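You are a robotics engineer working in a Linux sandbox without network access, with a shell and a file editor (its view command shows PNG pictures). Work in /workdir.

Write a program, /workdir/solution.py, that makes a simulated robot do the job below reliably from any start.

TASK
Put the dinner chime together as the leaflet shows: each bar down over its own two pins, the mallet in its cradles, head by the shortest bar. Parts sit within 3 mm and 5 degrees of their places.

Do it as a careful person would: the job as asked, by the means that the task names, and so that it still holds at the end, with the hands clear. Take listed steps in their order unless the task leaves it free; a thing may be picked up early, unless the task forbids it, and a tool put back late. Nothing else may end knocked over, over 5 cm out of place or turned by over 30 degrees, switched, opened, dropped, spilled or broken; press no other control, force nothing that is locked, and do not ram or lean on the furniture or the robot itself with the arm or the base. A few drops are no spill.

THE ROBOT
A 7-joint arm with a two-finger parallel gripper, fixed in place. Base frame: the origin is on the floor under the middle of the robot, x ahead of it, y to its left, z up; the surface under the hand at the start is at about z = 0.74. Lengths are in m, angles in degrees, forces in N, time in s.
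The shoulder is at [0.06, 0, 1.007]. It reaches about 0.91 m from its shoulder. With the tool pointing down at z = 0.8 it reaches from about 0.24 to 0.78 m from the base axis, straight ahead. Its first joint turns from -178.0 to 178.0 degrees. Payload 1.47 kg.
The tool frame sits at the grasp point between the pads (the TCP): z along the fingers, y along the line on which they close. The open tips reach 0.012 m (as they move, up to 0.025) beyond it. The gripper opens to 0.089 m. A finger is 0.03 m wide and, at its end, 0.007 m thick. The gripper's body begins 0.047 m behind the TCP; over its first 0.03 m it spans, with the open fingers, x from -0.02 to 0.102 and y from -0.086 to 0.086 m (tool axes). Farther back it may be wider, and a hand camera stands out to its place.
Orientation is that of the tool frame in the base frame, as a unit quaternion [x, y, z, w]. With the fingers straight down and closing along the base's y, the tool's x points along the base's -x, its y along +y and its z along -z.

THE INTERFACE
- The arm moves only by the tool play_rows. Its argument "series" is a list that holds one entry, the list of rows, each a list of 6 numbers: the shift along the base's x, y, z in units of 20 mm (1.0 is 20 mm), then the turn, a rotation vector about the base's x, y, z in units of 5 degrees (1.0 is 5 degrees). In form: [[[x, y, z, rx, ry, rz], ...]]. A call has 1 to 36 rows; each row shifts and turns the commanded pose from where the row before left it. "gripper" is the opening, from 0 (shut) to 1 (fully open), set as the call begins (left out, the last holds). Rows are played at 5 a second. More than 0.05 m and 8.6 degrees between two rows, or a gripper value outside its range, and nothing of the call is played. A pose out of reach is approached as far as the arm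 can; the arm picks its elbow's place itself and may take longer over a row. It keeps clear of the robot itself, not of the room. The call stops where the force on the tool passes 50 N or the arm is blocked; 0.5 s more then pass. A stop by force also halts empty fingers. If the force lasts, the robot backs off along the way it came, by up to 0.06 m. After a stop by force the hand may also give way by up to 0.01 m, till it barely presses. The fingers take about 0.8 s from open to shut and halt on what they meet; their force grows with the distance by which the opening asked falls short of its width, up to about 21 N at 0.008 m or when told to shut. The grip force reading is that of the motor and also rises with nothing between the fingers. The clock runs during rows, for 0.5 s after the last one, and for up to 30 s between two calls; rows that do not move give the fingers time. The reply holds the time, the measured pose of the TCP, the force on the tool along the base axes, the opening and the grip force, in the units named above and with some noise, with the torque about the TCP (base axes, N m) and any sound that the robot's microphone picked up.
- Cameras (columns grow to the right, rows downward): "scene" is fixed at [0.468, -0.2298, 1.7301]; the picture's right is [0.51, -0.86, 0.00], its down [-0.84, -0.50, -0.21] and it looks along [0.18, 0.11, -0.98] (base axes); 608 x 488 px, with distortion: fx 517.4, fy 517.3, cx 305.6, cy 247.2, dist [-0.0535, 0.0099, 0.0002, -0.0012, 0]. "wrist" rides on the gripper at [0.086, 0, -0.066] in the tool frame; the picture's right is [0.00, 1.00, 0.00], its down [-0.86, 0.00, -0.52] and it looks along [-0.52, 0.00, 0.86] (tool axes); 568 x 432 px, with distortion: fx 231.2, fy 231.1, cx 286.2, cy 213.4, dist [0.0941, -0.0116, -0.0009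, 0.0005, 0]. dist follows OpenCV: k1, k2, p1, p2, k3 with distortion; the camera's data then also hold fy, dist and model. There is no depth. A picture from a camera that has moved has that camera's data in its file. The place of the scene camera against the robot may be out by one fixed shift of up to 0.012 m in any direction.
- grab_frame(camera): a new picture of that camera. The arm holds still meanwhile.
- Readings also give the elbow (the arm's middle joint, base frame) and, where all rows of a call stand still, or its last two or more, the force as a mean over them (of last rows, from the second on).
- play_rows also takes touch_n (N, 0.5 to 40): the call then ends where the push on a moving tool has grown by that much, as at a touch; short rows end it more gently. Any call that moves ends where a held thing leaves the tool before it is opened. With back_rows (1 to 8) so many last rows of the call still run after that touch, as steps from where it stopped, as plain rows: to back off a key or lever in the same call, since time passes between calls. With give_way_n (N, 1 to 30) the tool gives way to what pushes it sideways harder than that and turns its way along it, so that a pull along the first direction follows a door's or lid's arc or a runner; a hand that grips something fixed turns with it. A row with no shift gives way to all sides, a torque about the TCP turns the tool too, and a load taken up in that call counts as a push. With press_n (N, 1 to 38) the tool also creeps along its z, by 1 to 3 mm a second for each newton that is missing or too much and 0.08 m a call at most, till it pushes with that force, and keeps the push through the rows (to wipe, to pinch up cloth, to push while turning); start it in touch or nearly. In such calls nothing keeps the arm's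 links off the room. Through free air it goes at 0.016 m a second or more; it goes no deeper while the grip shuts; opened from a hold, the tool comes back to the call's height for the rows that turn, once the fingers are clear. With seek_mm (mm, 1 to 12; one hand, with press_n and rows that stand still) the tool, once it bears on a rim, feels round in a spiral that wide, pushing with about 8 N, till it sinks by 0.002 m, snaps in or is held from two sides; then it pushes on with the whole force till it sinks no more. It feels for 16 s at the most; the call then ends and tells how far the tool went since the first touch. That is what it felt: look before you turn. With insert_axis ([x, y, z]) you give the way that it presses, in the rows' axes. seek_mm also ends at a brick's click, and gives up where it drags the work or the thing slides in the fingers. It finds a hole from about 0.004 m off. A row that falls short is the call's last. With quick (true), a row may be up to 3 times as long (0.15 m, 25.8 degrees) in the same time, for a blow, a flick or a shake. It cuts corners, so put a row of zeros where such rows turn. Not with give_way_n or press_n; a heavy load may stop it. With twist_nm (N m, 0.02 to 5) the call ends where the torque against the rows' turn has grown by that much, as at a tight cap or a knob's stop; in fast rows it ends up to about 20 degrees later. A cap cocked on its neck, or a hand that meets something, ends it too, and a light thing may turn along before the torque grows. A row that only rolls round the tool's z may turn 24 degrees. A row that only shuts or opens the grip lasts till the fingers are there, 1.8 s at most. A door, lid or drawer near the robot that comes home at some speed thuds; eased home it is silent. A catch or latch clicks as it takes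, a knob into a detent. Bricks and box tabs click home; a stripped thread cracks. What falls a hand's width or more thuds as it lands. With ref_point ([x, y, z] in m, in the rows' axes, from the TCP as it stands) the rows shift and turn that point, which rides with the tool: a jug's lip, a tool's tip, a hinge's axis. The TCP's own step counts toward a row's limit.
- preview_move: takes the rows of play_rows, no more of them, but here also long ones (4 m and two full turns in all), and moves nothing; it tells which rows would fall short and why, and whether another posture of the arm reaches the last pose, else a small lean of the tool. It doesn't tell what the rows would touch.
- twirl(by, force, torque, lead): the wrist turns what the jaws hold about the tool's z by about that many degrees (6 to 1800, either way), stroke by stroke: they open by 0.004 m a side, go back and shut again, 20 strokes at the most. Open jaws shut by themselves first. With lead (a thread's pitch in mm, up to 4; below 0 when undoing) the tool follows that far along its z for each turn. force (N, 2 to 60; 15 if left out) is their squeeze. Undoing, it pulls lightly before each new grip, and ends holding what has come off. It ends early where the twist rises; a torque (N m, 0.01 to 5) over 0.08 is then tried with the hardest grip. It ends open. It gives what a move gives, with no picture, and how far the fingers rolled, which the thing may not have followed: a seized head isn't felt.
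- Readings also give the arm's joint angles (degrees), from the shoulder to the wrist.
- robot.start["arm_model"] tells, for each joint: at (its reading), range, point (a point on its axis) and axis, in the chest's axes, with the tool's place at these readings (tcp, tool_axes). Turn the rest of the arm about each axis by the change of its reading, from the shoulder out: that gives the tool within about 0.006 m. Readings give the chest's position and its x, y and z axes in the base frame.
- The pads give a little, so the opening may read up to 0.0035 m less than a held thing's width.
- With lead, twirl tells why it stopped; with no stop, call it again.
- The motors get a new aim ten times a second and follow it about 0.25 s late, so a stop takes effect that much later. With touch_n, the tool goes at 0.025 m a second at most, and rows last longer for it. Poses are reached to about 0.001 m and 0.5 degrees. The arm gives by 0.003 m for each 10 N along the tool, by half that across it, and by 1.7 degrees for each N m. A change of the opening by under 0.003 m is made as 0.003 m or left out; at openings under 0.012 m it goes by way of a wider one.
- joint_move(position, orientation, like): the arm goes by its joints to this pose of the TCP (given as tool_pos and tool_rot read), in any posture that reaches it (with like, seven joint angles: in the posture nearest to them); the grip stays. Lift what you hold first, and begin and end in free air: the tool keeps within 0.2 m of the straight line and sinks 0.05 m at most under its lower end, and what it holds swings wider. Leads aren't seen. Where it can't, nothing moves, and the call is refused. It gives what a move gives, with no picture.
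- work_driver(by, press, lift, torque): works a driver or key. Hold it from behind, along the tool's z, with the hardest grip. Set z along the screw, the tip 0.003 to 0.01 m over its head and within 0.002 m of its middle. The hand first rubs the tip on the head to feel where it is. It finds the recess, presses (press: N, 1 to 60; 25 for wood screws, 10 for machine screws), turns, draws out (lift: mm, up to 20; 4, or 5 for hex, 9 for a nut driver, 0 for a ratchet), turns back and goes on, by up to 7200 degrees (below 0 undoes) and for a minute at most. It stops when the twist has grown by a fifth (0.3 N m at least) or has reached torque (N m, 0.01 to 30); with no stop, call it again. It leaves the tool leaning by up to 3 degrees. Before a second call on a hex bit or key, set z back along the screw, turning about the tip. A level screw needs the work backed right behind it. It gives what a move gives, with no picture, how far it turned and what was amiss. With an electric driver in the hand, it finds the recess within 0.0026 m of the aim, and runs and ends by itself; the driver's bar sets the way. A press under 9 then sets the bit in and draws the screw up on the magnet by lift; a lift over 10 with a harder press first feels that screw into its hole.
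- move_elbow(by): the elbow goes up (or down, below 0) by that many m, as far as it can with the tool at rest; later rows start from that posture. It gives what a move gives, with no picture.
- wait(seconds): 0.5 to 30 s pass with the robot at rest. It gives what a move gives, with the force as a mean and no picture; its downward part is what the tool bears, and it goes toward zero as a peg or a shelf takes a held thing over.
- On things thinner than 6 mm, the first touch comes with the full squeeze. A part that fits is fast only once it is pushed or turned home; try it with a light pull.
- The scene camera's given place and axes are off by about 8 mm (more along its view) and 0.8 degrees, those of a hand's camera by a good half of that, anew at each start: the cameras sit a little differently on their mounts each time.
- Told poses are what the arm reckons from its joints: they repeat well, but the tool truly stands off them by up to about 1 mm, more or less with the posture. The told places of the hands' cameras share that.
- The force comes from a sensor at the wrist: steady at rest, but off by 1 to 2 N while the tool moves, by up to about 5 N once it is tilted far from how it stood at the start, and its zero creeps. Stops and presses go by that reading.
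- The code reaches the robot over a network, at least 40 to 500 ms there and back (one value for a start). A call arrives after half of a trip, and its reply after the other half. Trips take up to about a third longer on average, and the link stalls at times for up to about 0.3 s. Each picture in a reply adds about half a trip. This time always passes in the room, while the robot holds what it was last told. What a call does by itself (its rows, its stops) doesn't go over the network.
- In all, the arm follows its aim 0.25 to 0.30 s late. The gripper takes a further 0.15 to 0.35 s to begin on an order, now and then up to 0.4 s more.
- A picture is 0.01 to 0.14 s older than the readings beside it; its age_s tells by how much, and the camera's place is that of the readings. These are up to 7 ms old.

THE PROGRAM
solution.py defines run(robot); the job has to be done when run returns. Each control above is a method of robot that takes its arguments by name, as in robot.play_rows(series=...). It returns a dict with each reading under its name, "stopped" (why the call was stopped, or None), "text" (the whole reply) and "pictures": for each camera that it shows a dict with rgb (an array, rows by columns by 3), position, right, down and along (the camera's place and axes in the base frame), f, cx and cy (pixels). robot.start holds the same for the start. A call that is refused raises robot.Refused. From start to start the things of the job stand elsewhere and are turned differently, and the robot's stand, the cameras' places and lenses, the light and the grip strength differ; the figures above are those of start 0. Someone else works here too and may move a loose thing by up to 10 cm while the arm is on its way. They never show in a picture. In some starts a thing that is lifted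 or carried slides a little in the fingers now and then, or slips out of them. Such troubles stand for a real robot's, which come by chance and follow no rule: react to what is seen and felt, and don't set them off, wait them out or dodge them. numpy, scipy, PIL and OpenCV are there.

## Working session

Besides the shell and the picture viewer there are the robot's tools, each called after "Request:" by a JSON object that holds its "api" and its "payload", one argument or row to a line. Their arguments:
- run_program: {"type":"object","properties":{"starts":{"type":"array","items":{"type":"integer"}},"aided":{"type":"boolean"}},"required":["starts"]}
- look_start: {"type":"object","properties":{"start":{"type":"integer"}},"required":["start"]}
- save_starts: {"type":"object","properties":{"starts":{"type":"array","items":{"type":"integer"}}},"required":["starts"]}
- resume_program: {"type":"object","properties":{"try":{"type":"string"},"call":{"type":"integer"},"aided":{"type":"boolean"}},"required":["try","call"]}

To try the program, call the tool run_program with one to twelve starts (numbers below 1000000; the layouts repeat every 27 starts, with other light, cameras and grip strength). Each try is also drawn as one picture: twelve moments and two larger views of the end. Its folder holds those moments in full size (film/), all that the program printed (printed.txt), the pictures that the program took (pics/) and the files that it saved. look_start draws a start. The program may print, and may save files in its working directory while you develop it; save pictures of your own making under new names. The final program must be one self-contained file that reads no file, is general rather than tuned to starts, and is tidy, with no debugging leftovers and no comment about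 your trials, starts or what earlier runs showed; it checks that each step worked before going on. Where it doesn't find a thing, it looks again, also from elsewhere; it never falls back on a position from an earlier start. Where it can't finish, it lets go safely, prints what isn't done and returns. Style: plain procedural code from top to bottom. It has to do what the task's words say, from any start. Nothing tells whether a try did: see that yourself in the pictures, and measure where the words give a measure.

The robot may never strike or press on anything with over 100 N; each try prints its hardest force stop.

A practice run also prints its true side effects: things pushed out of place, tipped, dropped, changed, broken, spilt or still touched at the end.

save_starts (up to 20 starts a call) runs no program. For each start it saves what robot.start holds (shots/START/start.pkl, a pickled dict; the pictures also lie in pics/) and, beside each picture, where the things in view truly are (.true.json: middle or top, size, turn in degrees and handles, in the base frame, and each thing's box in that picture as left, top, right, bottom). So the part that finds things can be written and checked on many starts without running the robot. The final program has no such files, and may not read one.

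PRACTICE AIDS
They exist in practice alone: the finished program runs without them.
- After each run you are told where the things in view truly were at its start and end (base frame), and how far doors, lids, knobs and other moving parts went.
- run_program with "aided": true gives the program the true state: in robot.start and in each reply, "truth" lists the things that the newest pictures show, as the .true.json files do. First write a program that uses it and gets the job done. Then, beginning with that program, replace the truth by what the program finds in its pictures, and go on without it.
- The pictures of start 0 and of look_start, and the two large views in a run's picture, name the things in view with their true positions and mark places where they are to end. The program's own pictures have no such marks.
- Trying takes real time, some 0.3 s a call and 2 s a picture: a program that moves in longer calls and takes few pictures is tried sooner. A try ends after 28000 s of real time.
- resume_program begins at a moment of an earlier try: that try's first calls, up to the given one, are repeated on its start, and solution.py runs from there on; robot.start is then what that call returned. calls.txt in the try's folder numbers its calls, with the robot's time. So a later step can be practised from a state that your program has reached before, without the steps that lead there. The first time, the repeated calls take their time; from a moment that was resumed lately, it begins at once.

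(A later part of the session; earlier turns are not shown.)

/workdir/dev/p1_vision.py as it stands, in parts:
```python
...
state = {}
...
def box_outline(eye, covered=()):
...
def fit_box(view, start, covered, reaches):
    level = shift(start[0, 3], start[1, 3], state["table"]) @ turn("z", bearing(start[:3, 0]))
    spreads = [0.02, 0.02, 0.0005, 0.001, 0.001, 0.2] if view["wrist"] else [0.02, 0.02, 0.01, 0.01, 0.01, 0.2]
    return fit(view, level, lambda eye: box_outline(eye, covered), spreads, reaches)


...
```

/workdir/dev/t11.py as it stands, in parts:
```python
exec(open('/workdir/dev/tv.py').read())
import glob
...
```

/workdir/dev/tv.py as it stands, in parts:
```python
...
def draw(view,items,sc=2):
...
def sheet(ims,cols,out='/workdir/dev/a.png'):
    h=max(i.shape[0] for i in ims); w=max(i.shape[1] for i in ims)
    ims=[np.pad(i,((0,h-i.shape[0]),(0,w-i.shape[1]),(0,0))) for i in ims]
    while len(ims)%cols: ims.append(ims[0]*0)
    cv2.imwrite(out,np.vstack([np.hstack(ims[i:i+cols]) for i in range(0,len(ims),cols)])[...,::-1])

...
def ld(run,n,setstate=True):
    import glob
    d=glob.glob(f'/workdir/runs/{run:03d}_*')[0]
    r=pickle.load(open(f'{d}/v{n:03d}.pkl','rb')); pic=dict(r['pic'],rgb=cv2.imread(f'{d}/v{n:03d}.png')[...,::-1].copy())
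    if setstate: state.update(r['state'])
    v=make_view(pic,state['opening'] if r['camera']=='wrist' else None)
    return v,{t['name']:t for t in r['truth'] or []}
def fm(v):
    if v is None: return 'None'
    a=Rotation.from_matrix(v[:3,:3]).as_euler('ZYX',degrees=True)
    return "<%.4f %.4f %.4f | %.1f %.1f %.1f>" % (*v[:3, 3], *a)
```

```bash
cd /workdir && cat > dev/brief.sh <<'E'
#!/bin/bash
# brief.sh run_start
f=/workdir/runs/$1/log.txt; [ -f $f ] || f=/workdir/runs/$1/printed.txt
grep -v -E "^  (off_seat|refit|update_box = True|measure_in_hand = True|find_box|is_seated = True)|picture|TRUTH" $f | grep -E "^>>|^[a-z]|stopped in row [0-9]+: the (held|arm)|out of reach|= False|= None|joint_move|plan_grip" | cut -c1-${2:-200}
E
chmod +x dev/brief.sh; dev/brief.sh 007_start23 170 | grep -v "^>> set_in" | head -90
```

```text
>> fit_part (0, 0)
>> pick (0, <0.7509 -0.4764 0.7568 | 32.5 0.3 1.2>, 0)
  plan_grip = (<0.7445 -0.4768 0.7769 | 0.5 44.1 0.9>, 0.0672, <-0.0093 -0.0000 0.0189 | 0.0 45.0 0.0>)  (0.4s)
  plan_grip = (<0.7444 -0.4768 0.7772 | 0.6 44.5 1.0>, 0.0672, <-0.0093 -0.0000 0.0189 | 0.0 45.0 0.0>)  (0.4s)
>> fit_part (1, 0)
    #30 joint_move time_s: 56.4 | tool_pos: [0.4205, -0.1499, 1.0199] | tool_rot: [0.981, -0.196, 0.0, -0.001] | ft_force: [-0.3, -0.4, -0.3] | torque: [0.06, -0.05, 0.0]
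>> pick (1, <0.6855 -0.0403 0.7571 | 178.3 -0.2 -0.5>, 0)
  plan_grip = (<0.6822 -0.0404 0.7777 | -1.7 24.8 0.5>, 0.0460, <-0.0056 0.0000 0.0201 | -180.0 -25.0 0.0>)  (0.0s)
  plan_grip = (<0.6820 -0.0406 0.7776 | -1.7 24.8 0.4>, 0.0460, <-0.0056 0.0000 0.0201 | -180.0 -25.0 0.0>)  (0.0s)
>> fit_part (2, 0)
>> pick (2, <0.7131 -0.4165 0.7572 | -148.9 0.3 0.2>, 0)
  plan_grip = (<0.7072 -0.4199 0.7771 | 31.1 45.3 -0.2>, 0.0460, <-0.0093 -0.0000 0.0189 | -180.0 -45.0 0.0>)  (0.0s)
  plan_grip = (<0.7070 -0.4201 0.7773 | 31.1 44.8 -0.2>, 0.0460, <-0.0093 -0.0000 0.0189 | -180.0 -45.0 0.0>)  (0.0s)
>> fit_part (3, 0)
>> pick (3, <0.6866 0.0292 0.7549 | 178.5 -1.6 -0.1>, 0)
  plan_grip = (<0.6838 0.0293 0.7756 | -1.6 23.4 0.1>, 0.0460, <-0.0056 0.0000 0.0201 | -180.0 -25.0 0.0>)  (0.0s)
  plan_grip = (<0.6824 0.0294 0.7770 | -1.6 25.8 0.0>, 0.0460, <-0.0056 0.0000 0.0201 | -180.0 -25.0 0.0>)  (0.0s)
>> fit_part (4, 0)
>> pick (4, <0.4053 -0.3259 0.7503 | -106.4 -3.5 0.0>, 0)
  plan_grip = (<0.4072 -0.3194 0.7700 | -106.4 28.5 0.0>, 0.0303, <-0.0034 -0.0000 0.0206 | 0.0 25.0 0.0>)  (0.0s)
  plan_grip = (<0.4071 -0.3197 0.7700 | -106.4 28.3 0.0>, 0.0303, <-0.0033 -0.0000 0.0204 | 0.0 25.0 0.0>)  (0.0s)
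the mallet does not go down
  set_in = False  (2.1s)
>> put_back (4)
  put_back = None  (0.2s)
  fit_part = False  (3.6s)
>> fit_part (4, 1)
>> pick (4, <0.4061 -0.3262 0.7501 | -106.7 -3.5 0.1>, 1)
  plan_grip = (<0.4080 -0.3197 0.7700 | -106.7 28.5 0.1>, 0.0303, <-0.0035 -0.0000 0.0207 | 0.0 25.0 0.0>)  (0.1s)
  plan_grip = (<0.4081 -0.3196 0.7700 | -106.7 28.5 0.1>, 0.0303, <-0.0034 -0.0000 0.0205 | 0.0 25.0 0.0>)  (0.1s)
the mallet does not go down
  set_in = False  (3.4s)
>> put_back (4)
  put_back = None  (0.2s)
  fit_part = False  (5.0s)
>> fit_part (4, 2)
>> pick (4, <0.4062 -0.3253 0.7502 | -106.2 -3.6 0.0>, 2)
  plan_grip = (<0.4117 -0.3065 0.7696 | 73.8 21.4 -0.0>, 0.0303, <-0.0254 0.0000 0.0109 | -180.0 -25.0 0.0>)  (0.1s)
  plan_grip = (<0.4115 -0.3062 0.7696 | 73.8 21.0 -0.0>, 0.0303, <-0.0258 0.0000 0.0118 | -180.0 -25.0 0.0>)  (0.2s)
    #206 t365 rows8 {} <0.4115 -0.3060 0.8694 | 73.5 21.1 0.3> F [-0.14, -0.13, 0.86] op 0.0 J [-40, 15, -10, 115, 22, 64, -135] ['stopped in row 8: the held thing left t
the mallet slipped out of the fingers
  set_in = False  (0.0s)
  fit_part = False  (1.7s)
>> fit_part (4, 3)
    #208 joint_move time_s: 370.7 | tool_pos: [0.4197, -0.15, 1.0202] | tool_rot: [0.981, -0.196, 0.001, 0.001] | ft_force: [-0.1, 0.3, 0.2] | torque: [-0.05, -0.01, 0.0]
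>> pick (4, <0.4137 -0.2907 0.7503 | -105.2 -3.3 0.1>, 3)
  plan_grip = (<0.4174 -0.2769 0.7696 | -105.2 13.3 0.1>, 0.0303, <0.0095 -0.0000 0.0221 | 0.0 10.0 0.0>)  (0.1s)
  plan_grip = (<0.4178 -0.2768 0.7696 | -105.3 13.5 0.1>, 0.0303, <0.0096 -0.0000 0.0219 | 0.0 10.0 0.0>)  (0.1s)
the fingers did not get down round the mallet
  pick = False  (0.5s)
  fit_part = False  (2.1s)
>> fit_part (4, 4)
>> pick (4, <0.4139 -0.2904 0.7503 | -105.2 -3.5 0.1>, 4)
  plan_grip = (<0.4104 -0.3031 0.7710 | -105.2 28.5 0.1>, 0.0303, <-0.0215 -0.0000 0.0119 | 0.0 25.0 0.0>)  (0.1s)
  plan_grip = (<0.4106 -0.3031 0.7717 | -105.2 28.4 0.1>, 0.0303, <-0.0215 -0.0000 0.0119 | 0.0 25.0 0.0>)  (0.1s)
the dinner chime is together
```

```bash
cd /workdir && grep -E "^>> fit_part|rows|joint_move" runs/007_start5/printed.txt | grep -v touch_n | sed -E "s/ F \[[^]]*\]//; s/\{[^}]*\}//" | cut -c1-150 | head -75
```

```text
    #1 t9 rows36  <0.4792 -0.0905 0.8956 | -31.3 20.7 0.3> op 0.0888 J [-16, -12, 6, 150, -14, 23, 33] 
    #2 t12 rows9  <0.4967 -0.1555 0.8613 | -72.3 25.0 -0.0> op 0.0888 J [-27, 2, 13, 138, -42, 34, 92] 
    #4 t16 rows11  <0.4695 -0.1622 0.8897 | -21.9 24.8 -0.1> op 0.0888 J [-15, -11, -8, 153, -6, 13, 5] 
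    #6 t21 rows11  <0.4719 -0.1887 0.8601 | 28.4 25.3 0.0> op 0.0888 J [9, 1, -40, 140, 42, 34, -94] 
>> fit_part (0, 0)
    #8 t29 rows15  <0.6797 -0.4809 0.8601 | 8.6 25.0 0.2> op 0.0888 J [-34, 73, -34, 30, 55, 70, -65] 
    #10 t32 rows6  <0.6959 -0.4624 0.8535 | 8.1 30.3 -1.7> op 0.0464 J [-27, 64, -32, 50, 60, 58, -74] 
    #17 t43 rows3  <0.6966 -0.4616 0.7794 | 8.5 30.4 -1.6> op 0.032 J [-28, 72, -31, 48, 64, 54, -78] 
    #18 t45 rows6  <0.6965 -0.4622 0.8041 | 8.5 30.4 -1.6> op 0.032 J [-27, 69, -32, 49, 63, 56, -76] 
    #20 t48 rows6  <0.6965 -0.4617 0.8526 | 8.5 30.5 -1.6> op 0.032 J [-27, 65, -32, 49, 61, 59, -74] 
    #21 t51 rows19  <0.5950 -0.2548 0.8537 | -70.3 30.4 -0.0> op 0.0 J [45, 57, -72, 114, 52, 34, 21] ['stopped in row 14: the held thing left the too
>> fit_part (0, 1)
    #22 t55 rows11  <0.4701 -0.1617 0.8793 | -21.6 25.0 0.2> op 0.0888 J [95, 21, -110, 149, 53, 20, -39] 
    #24 t58 rows11  <0.5857 -0.2300 0.8595 | -69.8 25.1 -0.4> op 0.0888 J [47, 52, -74, 115, 47, 39, 23] 
    #26 t62 rows7  <0.6357 -0.2824 0.8528 | -95.9 19.0 1.3> op 0.046 J [26, 62, -70, 87, 46, 60, 50] 
    #33 t74 rows3  <0.6352 -0.2807 0.7709 | -96.0 20.2 1.2> op 0.032 J [25, 69, -65, 89, 50, 52, 51] 
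    #34 t76 rows6  <0.6352 -0.2805 0.7960 | -96.0 20.2 1.2> op 0.032 J [26, 67, -66, 89, 49, 54, 51] 
    #36 t78 rows6  <0.6353 -0.2810 0.8557 | -96.0 20.2 1.2> op 0.032 J [27, 63, -71, 88, 46, 60, 51] 
    #37 t80 rows6  <0.5656 -0.1850 0.8518 | -93.2 15.8 -0.0> op 0.032 J [50, 54, -77, 112, 46, 56, 48] 
    #45 t92 rows3  <0.5661 -0.1856 0.8197 | -93.2 17.5 0.2> op 0.0404 J [49, 57, -74, 113, 49, 52, 48] 
    #46 t94 rows6  <0.5663 -0.1857 0.8598 | -93.2 17.5 0.2> op 0.0404 J [51, 54, -78, 112, 45, 56, 49] 
>> fit_part (1, 0)
    #48 t99 rows14  <0.6391 0.0318 0.8599 | -25.1 25.2 0.0> op 0.0888 J [68, 40, -65, 119, 46, 27, 2] 
    #56 t111 rows3  <0.6491 0.0278 0.7782 | -24.9 26.2 -0.3> op 0.032 J [56, 46, -49, 116, 55, 17, -4] 
    #57 t113 rows6  <0.6486 0.0280 0.8026 | -24.8 26.2 -0.2> op 0.032 J [60, 45, -54, 117, 54, 20, -3] 
    #59 t116 rows6  <0.6485 0.0276 0.8532 | -24.8 26.1 -0.2> op 0.032 J [66, 41, -63, 118, 47, 26, 1] 
    #60 t120 rows14  <0.5201 -0.1893 0.8532 | -93.1 25.5 0.0> op 0.032 J [61, 57, -82, 124, 44, 48, 49] 
    #66 t128 rows3  <0.5200 -0.1900 0.8186 | -93.2 26.1 -0.2> op 0.0404 J [59, 60, -77, 124, 48, 45, 49] 
    #67 t130 rows6  <0.5197 -0.1896 0.8583 | -93.2 26.1 -0.2> op 0.0404 J [62, 58, -83, 124, 44, 49, 49] 
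>> fit_part (2, 0)
    #69 t136 rows19  <0.6743 -0.4147 0.8591 | 7.6 24.8 0.1> op 0.0888 J [-21, 54, -30, 66, 52, 56, -71] 
    #71 t139 rows6  <0.6876 -0.3916 0.8536 | 7.9 26.4 -0.9> op 0.046 J [-16, 53, -32, 70, 55, 52, -72] 
    #78 t150 rows3  <0.6868 -0.3935 0.7784 | 8.4 26.3 -0.8> op 0.032 J [-19, 59, -27, 70, 58, 46, -77] 
    #79 t152 rows6  <0.6871 -0.3932 0.8032 | 8.4 26.1 -0.8> op 0.032 J [-18, 57, -28, 70, 57, 48, -76] 
    #81 t155 rows6  <0.6865 -0.3932 0.8537 | 8.4 26.1 -0.8> op 0.032 J [-17, 53, -32, 70, 55, 53, -73] 
    #82 t160 rows19  <0.4739 -0.1874 0.8531 | -93.5 26.3 -0.3> op 0.032 J [69, 56, -86, 133, 44, 45, 48] 
    #88 t168 rows3  <0.4738 -0.1883 0.8187 | -93.0 25.5 0.3> op 0.0404 J [66, 56, -80, 134, 50, 40, 46] 
    #89 t170 rows6  <0.4737 -0.1884 0.8587 | -93.0 25.5 0.3> op 0.0404 J [69, 55, -88, 134, 45, 45, 46] 
>> fit_part (3, 0)
    #91 t175 rows14  <0.6717 0.0972 0.8601 | -25.2 25.2 -0.0> op 0.0888 J [69, 48, -64, 108, 45, 34, 11] 
    #99 t187 rows3  <0.6790 0.0917 0.7778 | -24.9 24.9 -0.7> op 0.032 J [60, 54, -52, 106, 51, 26, 8] 
    #100 t190 rows6  <0.6789 0.0917 0.8021 | -24.9 24.9 -0.7> op 0.032 J [62, 52, -56, 106, 50, 29, 9] 
    #102 t193 rows6  <0.6789 0.0920 0.8559 | -24.9 24.9 -0.7> op 0.032 J [66, 48, -62, 107, 44, 34, 11] 
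    #103 t197 rows15  <0.4280 -0.1825 0.8529 | -93.9 29.8 -0.1> op 0.032 J [78, 58, -90, 143, 46, 42, 48] 
    #107 t203 rows6  <0.4277 -0.1867 0.8534 | -93.2 24.0 0.2> op 0.032 J [76, 53, -92, 143, 46, 43, 43] 
    #108 t207 rows18  <0.5206 -0.2538 0.8526 | -2.9 24.3 -0.4> op 0.032 J [16, 15, -46, 130, 53, 25, -70] 
    #110 t213 rows18  <0.4300 -0.1850 0.8535 | -93.2 24.4 -0.1> op 0.032 J [76, 53, -92, 142, 45, 43, 44] 
    #114 t219 rows6  <0.4273 -0.1862 0.8528 | -93.1 24.3 0.0> op 0.032 J [76, 52, -92, 143, 45, 42, 44] 
    #115 t224 rows18  <0.5208 -0.2534 0.8527 | -3.3 24.1 -0.5> op 0.032 J [15, 15, -44, 130, 52, 24, -69] 
    #117 t229 rows18  <0.4276 -0.1860 0.8528 | -92.9 24.5 0.1> op 0.032 J [76, 50, -92, 143, 43, 41, 46] 
    #121 t235 rows6  <0.4274 -0.1866 0.8529 | -92.9 24.3 -0.2> op 0.032 J [76, 50, -92, 143, 42, 41, 46] 
    #122 t239 rows15  <0.6801 0.0914 0.8531 | -25.0 23.9 -0.5> op 0.032 J [64, 46, -60, 106, 41, 34, 13] 
    #124 t245 rows3  <0.6796 0.0915 0.7849 | -25.0 24.0 -1.0> op 0.04 J [59, 52, -51, 106, 45, 27, 11] 
    #125 t248 rows6  <0.6798 0.0919 0.8247 | -25.0 24.0 -1.0> op 0.04 J [61, 48, -56, 106, 42, 30, 13] 
>> fit_part (3, 1)
    #126 t250 rows6  <0.6801 0.0919 0.8532 | -25.0 24.0 -1.0> op 0.04 J [63, 46, -59, 106, 39, 33, 14] 
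    #127 t253 rows14  <0.4796 -0.1723 0.8790 | -22.3 24.9 0.3> op 0.0884 J [96, 14, -113, 148, 41, 15, -30] 
    #129 t258 rows13  <0.6561 0.1027 0.8592 | -25.1 25.0 -0.0> op 0.0884 J [69, 42, -61, 112, 38, 30, 16] 
    #131 t261 rows6  <0.6695 0.0950 0.8533 | -25.6 25.1 -0.1> op 0.0456 J [66, 44, -59, 110, 39, 30, 15] 
    #138 t272 rows3  <0.6699 0.0954 0.7768 | -25.6 24.1 0.3> op 0.032 J [58, 50, -49, 108, 46, 24, 12] 
    #139 t274 rows6  <0.6697 0.0956 0.8017 | -25.6 24.0 0.2> op 0.032 J [61, 48, -52, 109, 44, 26, 13] 
    #141 t278 rows6  <0.6696 0.0956 0.8526 | -25.6 24.0 0.2> op 0.032 J [65, 44, -60, 109, 40, 32, 14] 
    #142 t282 rows15  <0.4294 -0.1749 0.8525 | -92.9 24.1 0.0> op 0.032 J [78, 49, -92, 144, 41, 41, 48] 
    #146 t288 rows6  <0.4274 -0.1762 0.8532 | -93.3 23.7 0.6> op 0.032 J [78, 49, -92, 144, 41, 41, 48] 
    #147 t292 rows18  <0.5113 -0.2531 0.8523 | -3.1 23.4 0.2> op 0.032 J [13, 13, -44, 132, 50, 25, -68] 
    #149 t298 rows18  <0.4294 -0.1766 0.8534 | -93.2 23.3 0.3> op 0.032 J [78, 46, -92, 144, 38, 40, 50] 
    #153 t304 rows6  <0.4282 -0.1760 0.8535 | -92.8 23.4 0.5> op 0.032 J [78, 46, -93, 144, 38, 40, 50] 
    #154 t308 rows17  <0.5111 -0.2528 0.8535 | -3.1 23.4 0.4> op 0.032 J [12, 12, -42, 132, 48, 25, -67] 
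    #156 t314 rows18  <0.4295 -0.1759 0.8539 | -93.4 23.3 0.4> op 0.032 J [79, 42, -93, 144, 33, 38, 54] 
    #160 t320 rows6  <0.4272 -0.1765 0.8523 | -93.0 23.7 0.3> op 0.032 J [79, 42, -93, 145, 33, 37, 54] 
    #161 t324 rows15  <0.6719 0.0953 0.8525 | -25.3 22.6 0.2> op 0.032 J [59, 39, -52, 108, 29, 31, 20] 
    #163 t331 rows3  <0.6721 0.0955 0.7813 | -25.3 22.6 0.1> op 0.0404 J [53, 46, -44, 108, 36, 23, 17] 
    #164 t333 rows6  <0.6720 0.0953 0.8211 | -25.3 22.6 0.1> op 0.0404 J [56, 42, -49, 109, 32, 27, 19] 
>> fit_part (3, 2)
    #165 t335 rows6  <0.6724 0.0953 0.8529 | -25.3 22.6 0.1> op 0.0404 J [59, 39, -52, 108, 29, 31, 20] 
```

```bash
cd /workdir && awk '/#103 t197/{c=1} /#122 t239/{c=0} c' runs/007_start5/printed.txt | sed -E "s/ J \[[^]]*\]//" | cut -c1-170 | head -60; echo ======; awk '/>> set_in \(4\)/{c++} c==1' runs/007_start23/printed.txt | sed -E "s/ J \[[^]]*\]//" | cut -c1-170 | head -60
```

```text
    #103 t197 rows15 {} <0.4280 -0.1825 0.8529 | -93.9 29.8 -0.1> F [0.12, 1.03, -1.05] op 0.032 
    #104 picture wrist
      TRUTH shortest chime bar ([0.427, -0.188, 0.829], 176.0, 5)
  measure_in_hand = True (-0.0073, -0.0002, 0.0228) tip -24.3 <0.4278 -0.1875 0.8295 | 86.1 5.5 -0.1> (0.0s)
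  update_box = True <0.4979 -0.1729 0.7396 | 176.8 -0.0 -0.0> (0.0s)
  off_seat = (0.0019, 0.0386)  (0.0s)
    #105 t199 rows6 {'touch_n': 4} <0.4281 -0.1865 0.8376 | -93.2 24.0 0.2> F [0.22, 1.04, -1.16] op 0.032 
    #106 picture wrist
      TRUTH shortest chime bar ([0.428, -0.189, 0.813], 177.0, 1)
  measure_in_hand = True (-0.0071, -0.0004, 0.0227) tip -24.1 <0.4284 -0.1893 0.8140 | 86.7 -0.1 -0.3> (0.0s)
  find_box = <0.5075 -0.1836 0.7395 | -93.2 0.0 0.0>  (0.5s)
  update_box = True <0.5075 -0.1836 0.7395 | -93.2 0.0 0.0> (0.6s)
  off_seat = (0.1607, 0.0200)  (0.0s)
    #107 t203 rows6 {} <0.4277 -0.1867 0.8534 | -93.2 24.0 0.2> F [0.09, 1.08, -1.08] op 0.032 
    #108 t207 rows18 {} <0.5206 -0.2538 0.8526 | -2.9 24.3 -0.4> F [-1.13, -0.96, -0.34] op 0.032 
    #109 picture wrist
      TRUTH shortest chime bar ([0.523, -0.254, 0.828], -93.0, 1)
  measure_in_hand = True (-0.0067, -0.0002, 0.0232) tip -24.5 <0.5240 -0.2539 0.8287 | 177.1 -0.2 0.3> (0.0s)
  find_box = <0.4987 -0.1726 0.7393 | 176.7 0.0 0.0>  (0.5s)
  update_box = True <0.4987 -0.1726 0.7393 | 176.7 0.0 0.0> (0.6s)
  off_seat = (0.1614, 0.0350)  (0.0s)
    #110 t213 rows18 {} <0.4300 -0.1850 0.8535 | -93.2 24.4 -0.1> F [0.02, 1.15, -0.97] op 0.032 
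    #111 picture wrist
      TRUTH shortest chime bar ([0.429, -0.188, 0.829], 177.0, 0)
  measure_in_hand = True (-0.0071, -0.0000, 0.0229) tip -24.4 <0.4298 -0.1880 0.8297 | 86.7 0.0 -0.1> (0.0s)
  update_box = True <0.4978 -0.1730 0.7397 | 176.8 -0.0 -0.0> (0.0s)
  off_seat = (0.0024, 0.0355)  (0.0s)
    #112 t216 rows6 {'touch_n': 4} <0.4272 -0.1857 0.8377 | -93.1 24.3 0.0> F [0.15, 1.06, -0.94] op 0.032 
    #113 picture wrist
      TRUTH shortest chime bar ([0.427, -0.189, 0.813], 177.0, 0)
  measure_in_hand = True (-0.0067, -0.0004, 0.0228) tip -24.1 <0.4274 -0.1890 0.8142 | 86.6 0.2 -0.1> (0.0s)
  find_box = <0.5072 -0.1837 0.7395 | -93.2 -0.0 -0.0>  (0.5s)
  update_box = True <0.5072 -0.1837 0.7395 | -93.2 -0.0 -0.0> (0.6s)
  off_seat = (0.1615, 0.0203)  (0.0s)
    #114 t219 rows6 {} <0.4273 -0.1862 0.8528 | -93.1 24.3 0.0> F [0.12, 1.17, -0.97] op 0.032 
    #115 t224 rows18 {} <0.5208 -0.2534 0.8527 | -3.3 24.1 -0.5> F [-1.12, -0.96, -0.4] op 0.032 
    #116 picture wrist
      TRUTH shortest chime bar ([0.523, -0.253, 0.828], -93.0, 1)
  measure_in_hand = True (-0.0071, -0.0004, 0.0235) tip -24.4 <0.5239 -0.2534 0.8284 | 176.8 -0.3 0.3> (0.0s)
  find_box = <0.4985 -0.1727 0.7393 | 176.7 0.0 0.0>  (0.5s)
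  update_box = True <0.4985 -0.1727 0.7393 | 176.7 0.0 0.0> (0.6s)
  off_seat = (0.1611, 0.0348)  (0.0s)
    #117 t229 rows18 {} <0.4276 -0.1860 0.8528 | -92.9 24.5 0.1> F [-0.06, 1.0, -0.98] op 0.032 
    #118 picture wrist
      TRUTH shortest chime bar ([0.427, -0.189, 0.828], 177.0, 1)
  measure_in_hand = True (-0.0073, -0.0008, 0.0230) tip -24.3 <0.4283 -0.1890 0.8288 | 86.6 0.2 -0.3> (0.0s)
  update_box = True <0.4982 -0.1730 0.7398 | 176.8 -0.0 -0.0> (0.0s)
  off_seat = (0.0003, 0.0346)  (0.0s)
    #119 t232 rows6 {'touch_n': 4} <0.4274 -0.1864 0.8383 | -92.9 24.3 -0.2> F [0.07, 0.96, -1.03] op 0.032 
    #120 picture wrist
      TRUTH shortest chime bar ([0.427, -0.19, 0.814], 177.0, 0)
  measure_in_hand = True (-0.0067, -0.0002, 0.0227) tip -24.2 <0.4274 -0.1896 0.8149 | 87.0 0.1 0.1> (0.0s)
  find_box = <0.5071 -0.1837 0.7395 | -93.2 -0.0 -0.0>  (0.5s)
  update_box = True <0.5071 -0.1837 0.7395 | -93.2 -0.0 -0.0> (0.5s)
the shortest bar does not come into line
  set_in = False  (3.5s)
>> put_back (3)
    #121 t235 rows6 {} <0.4274 -0.1866 0.8529 | -92.9 24.3 -0.2> F [0.08, 1.01, -1.0] op 0.032 
======
>> set_in (4)
  off_seat = (0.1428, 0.0288)  (0.0s)
    #109 t174 rows7 {} <0.4070 -0.3204 0.8669 | -106.8 28.3 0.0> F [0.03, -0.31, -0.3] op 0.0101 
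    #110 t177 rows7 {} <0.4745 -0.2026 0.8596 | -91.0 24.4 0.8> F [0.21, 0.36, -0.3] op 0.0101 
    #111 picture wrist
      TRUTH chime mallet ([0.475, -0.207, 0.838], -91.0, 11)
  measure_in_hand = True (-0.0057, 0.0000, 0.0215) tip 28.4 <0.4747 -0.2063 0.8377 | -91.2 4.0 0.4> (0.0s)
  find_box = <0.5987 -0.3066 0.7400 | 88.8 -0.0 -0.0>  (0.6s)
  update_box = True <0.5987 -0.3066 0.7400 | 88.8 -0.0 -0.0> (0.6s)
  off_seat = (0.2975, 0.0413)  (0.0s)
    #112 t180 rows6 {} <0.4741 -0.2023 0.8676 | -91.0 24.6 0.8> F [-0.09, -0.29, -0.65] op 0.0101 
    #113 t187 rows33 {} <0.6822 -0.3145 0.8589 | 88.9 28.6 -19.9> F [0.06, -0.58, 0.46] op 0.0101 
    #114 picture wrist
      TRUTH chime mallet ([0.69, -0.308, 0.838], 86.0, 14)
  measure_in_hand = True (-0.0053, 0.0002, 0.0220) tip 35.9 <0.6899 -0.3088 0.8385 | 86.2 6.8 -20.4> (0.0s)
  find_box = <0.5605 -0.2138 0.7400 | 88.8 0.0 -0.0>  (0.6s)
  update_box = True <0.5605 -0.2138 0.7400 | 88.8 0.0 -0.0> (0.6s)
  off_seat = (0.1016, 0.0447)  (0.0s)
    #115 t190 rows6 {} <0.6821 -0.3144 0.8698 | 89.4 28.4 -19.9> F [-0.05, -0.31, 0.25] op 0.0101 
    #116 t192 rows6 {} <0.6519 -0.2243 0.8603 | 88.8 35.6 0.3> F [-0.3, -0.43, 0.37] op 0.0101 
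    #117 picture wrist
      TRUTH chime mallet ([0.652, -0.215, 0.839], 89.0, 9)
  measure_in_hand = True (-0.0057, 0.0003, 0.0220) tip 35.8 <0.6522 -0.2161 0.8392 | 88.7 0.1 -0.1> (0.0s)
  update_box = True <0.5604 -0.2144 0.7402 | 88.8 -0.0 0.0> (0.0s)
  off_seat = (0.0004, 0.0391)  (0.0s)
    #118 t194 rows6 {'touch_n': 4} <0.6521 -0.2245 0.8415 | 88.8 35.6 0.3> F [0.11, -0.75, 0.26] op 0.0101 
    #119 picture wrist
      TRUTH chime mallet ([0.652, -0.215, 0.82], 89.0, 9)
  measure_in_hand = True (-0.0055, -0.0001, 0.0222) tip 35.7 <0.6520 -0.2161 0.8203 | 88.7 0.0 -0.1> (0.0s)
  update_box = True <0.5601 -0.2142 0.7400 | 88.8 -0.0 -0.0> (0.0s)
  off_seat = (0.0001, 0.0203)  (0.0s)
    #120 t196 rows7 {'touch_n': 3} <0.6527 -0.2242 0.8240 | 88.8 35.6 0.3> F [0.3, 0.0, 1.2] op 0.0101 ["stopped in row 6: the force on the tool changed by as much as was
    #121 picture wrist
      TRUTH chime mallet ([0.653, -0.215, 0.803], 89.0, 12)
  measure_in_hand = True (-0.0053, 0.0001, 0.0221) tip 26.9 <0.6529 -0.2156 0.8030 | 88.7 -8.7 -0.1> (0.0s)
  update_box = True <0.5605 -0.2141 0.7400 | 88.8 -0.0 -0.0> (0.0s)
  off_seat = (0.0011, 0.0109)  (0.0s)
    #122 t199 rows6 {} <0.6524 -0.2242 0.8331 | 88.8 35.6 0.3> F [0.49, -0.84, 0.38] op 0.0101 
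    #123 picture wrist
      TRUTH chime mallet ([0.653, -0.215, 0.812], 89.0, 12)
  measure_in_hand = True (-0.0057, 0.0000, 0.0221) tip 26.6 <0.6525 -0.2160 0.8119 | 88.7 -9.1 -0.1> (0.0s)
  update_box = True <0.5604 -0.2142 0.7400 | 88.8 0.0 0.0> (0.0s)
  off_seat = (0.0008, 0.0202)  (0.0s)
    #124 t201 rows6 {'touch_n': 4} <0.6527 -0.2214 0.8427 | 88.8 27.2 0.5> F [0.0, -0.8, 0.16] op 0.0101 
    #125 picture wrist
      TRUTH chime mallet ([0.653, -0.215, 0.82], 89.0, 9)
  measure_in_hand = True (-0.0056, -0.0000, 0.0225) tip 26.8 <0.6526 -0.2162 0.8201 | 88.6 -0.3 0.1> (0.0s)
  update_box = True <0.5603 -0.2142 0.7402 | 88.8 0.0 0.0> (0.0s)
  off_seat = (0.0006, 0.0202)  (0.0s)
    #126 t203 rows7 {'touch_n': 5} <0.6532 -0.2206 0.8248 | 89.3 26.9 0.4> F [0.5, -0.3, 1.8] op 0.0101 ["stopped in row 6: the force on the tool changed by as much as wa
    #127 picture wrist
      TRUTH chime mallet ([0.653, -0.215, 0.803], 89.0, 12)
  measure_in_hand = True (-0.0053, -0.0002, 0.0222) tip 17.4 <0.6529 -0.2152 0.8026 | 89.2 -9.5 0.0> (0.0s)
  update_box = True <0.5601 -0.2140 0.7400 | 88.8 -0.0 -0.0> (0.0s)
  off_seat = (0.0018, 0.0113)  (0.0s)
    #128 t206 rows6 {} <0.6530 -0.2206 0.8329 | 89.3 26.9 0.4> F [-0.1, -0.37, 0.25] op 0.0101 
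    #129 picture wrist
      TRUTH chime mallet ([0.653, -0.215, 0.811], 89.0, 12)
  measure_in_hand = True (-0.0052, -0.0001, 0.0221) tip 17.6 <0.6528 -0.2152 0.8109 | 89.2 -9.3 0.0> (0.0s)
  update_box = True <0.5602 -0.2139 0.7400 | 88.8 -0.0 -0.0> (0.0s)
```

```bash
cd /workdir && python3 - <<'E'
s=open('dev/tv.py').read()
s=s.replace("d=glob.glob(f'/workdir/runs/{run:03d}_*')[0]","d=glob.glob(f'/workdir/runs/{run:03d}_*')[0] if isinstance(run,int) else '/workdir/runs/'+run")
open('dev/tv.py','w').write(s)
E
awk '/>> fit_part \(4, 3\)/{c=1} />> fit_part \(4, 4\)/{c=0} c' runs/007_start23/printed.txt | sed -E "s/ J \[[^]]*\]//" | cut -c1-200 | tail -14
cat > dev/t12.py <<'E'
exec(open('/workdir/dev/tv.py').read())
ims=[]
for run,n in (('007_start5',106),('007_start23',248),('007_start23',245),('007_start12',189)):
    v,T=ld(run,n)
    cov={0,1,2,3}
    b,s=fit_box(v,state['box'],cov,(3,2,2)); print(n,fm(b),s,T.get('dinner chime box',{}).get('centre'))
    ims.append(draw(v,[(b,lambda e:box_outline(e,cov))],2)[:760,60:1080])
sheet(ims,2)
E
python3 dev/t12.py
```

```text
    #213 t381 rows6 {'gripper': np.float64(0.34)} <0.4179 -0.2776 0.8525 | -105.4 13.3 0.2> F [0.03, -0.18, -0.27] op 0.03 
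    #214 t384 rows9 {'touch_n': 4, 'gripper': np.float64(0.34)} <0.4168 -0.2765 0.8194 | -105.3 13.2 -0.3> F [-0.08, -0.21, -0.15] op 0.03 
    #215 picture wrist
  refit = <0.4140 -0.2906 0.7505 | -105.3 -3.5 0.1>  (0.0s)
  plan_grip = (<0.4178 -0.2768 0.7696 | -105.3 13.5 0.1>, 0.0303, <0.0096 -0.0000 0.0219 | 0.0 10.0 0.0>)  (0.1s)
    #216 t386 rows6 {'touch_n': 4, 'gripper': np.float64(0.34)} <0.4175 -0.2769 0.8000 | -105.2 13.3 0.1> F [-0.03, -0.22, -0.03] op 0.03 
    #217 picture wrist
  refit = <0.4140 -0.2905 0.7510 | -105.3 -3.4 0.1>  (0.0s)
    #218 t388 rows9 {'touch_n': 4} <0.4181 -0.2769 0.7997 | -105.2 13.3 0.1> F [-0.1, -0.4, -0.2] op 0.03 ["stopped in row 2: the force on the tool changed by as much as was asked; the commanded pose 
    #219 picture wrist
  refit = <0.4140 -0.2905 0.7511 | -105.3 -3.3 0.1>  (0.0s)
the fingers did not get down round the mallet
  pick = False  (0.5s)
  fit_part = False  (2.1s)
106 <0.4981 -0.1731 0.7395 | 176.8 -0.0 0.0> 0.717391304347826 [0.497, -0.173, 0.772]
248 <0.5602 -0.2151 0.7401 | -91.1 0.0 0.0> 0.6843434343434344 [0.56, -0.214, 0.772]
245 <0.5600 -0.2153 0.7400 | -91.1 0.0 0.0> 0.9166666666666667 [0.56, -0.214, 0.772]
189 <0.5689 -0.3326 0.7406 | 90.3 -0.0 -0.0> 0.8746770025839793 [0.569, -0.333, 0.772]
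```

View /workdir/dev/a.png

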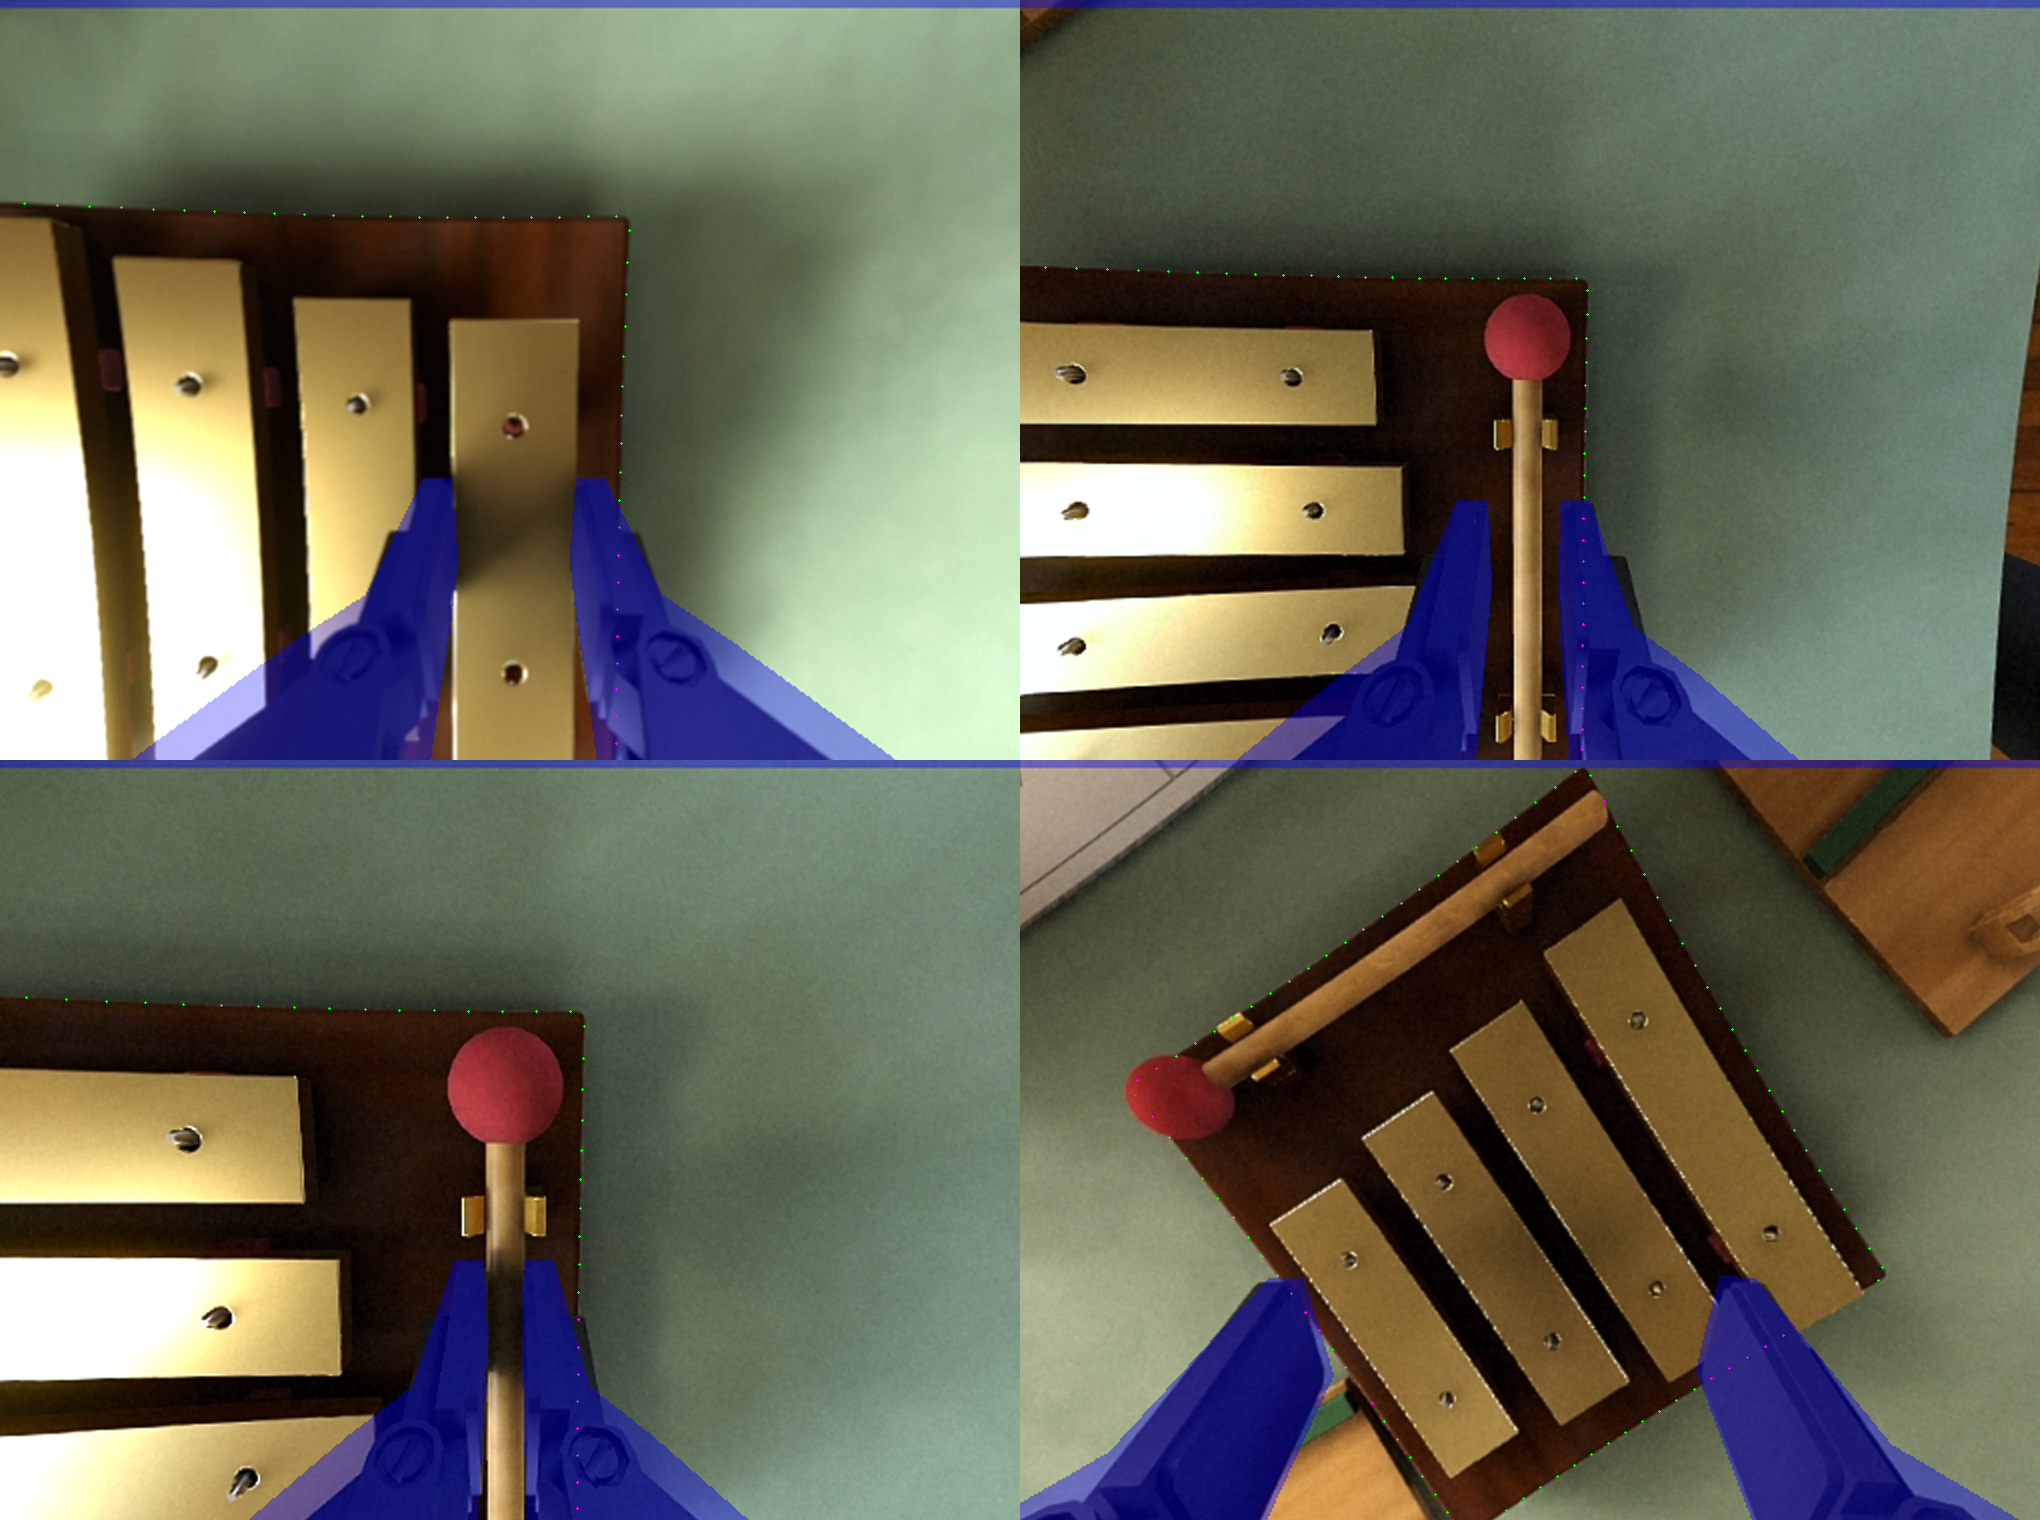

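```bash
cd /workdir && sed -i 's/\[:760,60:1080\]/[560:,:]/; s/sheet(ims,2)/sheet(ims[:3],1)/' dev/t12.py && python3 dev/t12.py
```

```text
106 <0.4981 -0.1731 0.7395 | 176.8 -0.0 0.0> 0.717391304347826 [0.497, -0.173, 0.772]
248 <0.5602 -0.2151 0.7401 | -91.1 0.0 0.0> 0.6843434343434344 [0.56, -0.214, 0.772]
245 <0.5600 -0.2153 0.7400 | -91.1 0.0 0.0> 0.9166666666666667 [0.56, -0.214, 0.772]
189 <0.5689 -0.3326 0.7406 | 90.3 -0.0 -0.0> 0.8746770025839793 [0.569, -0.333, 0.772]
```

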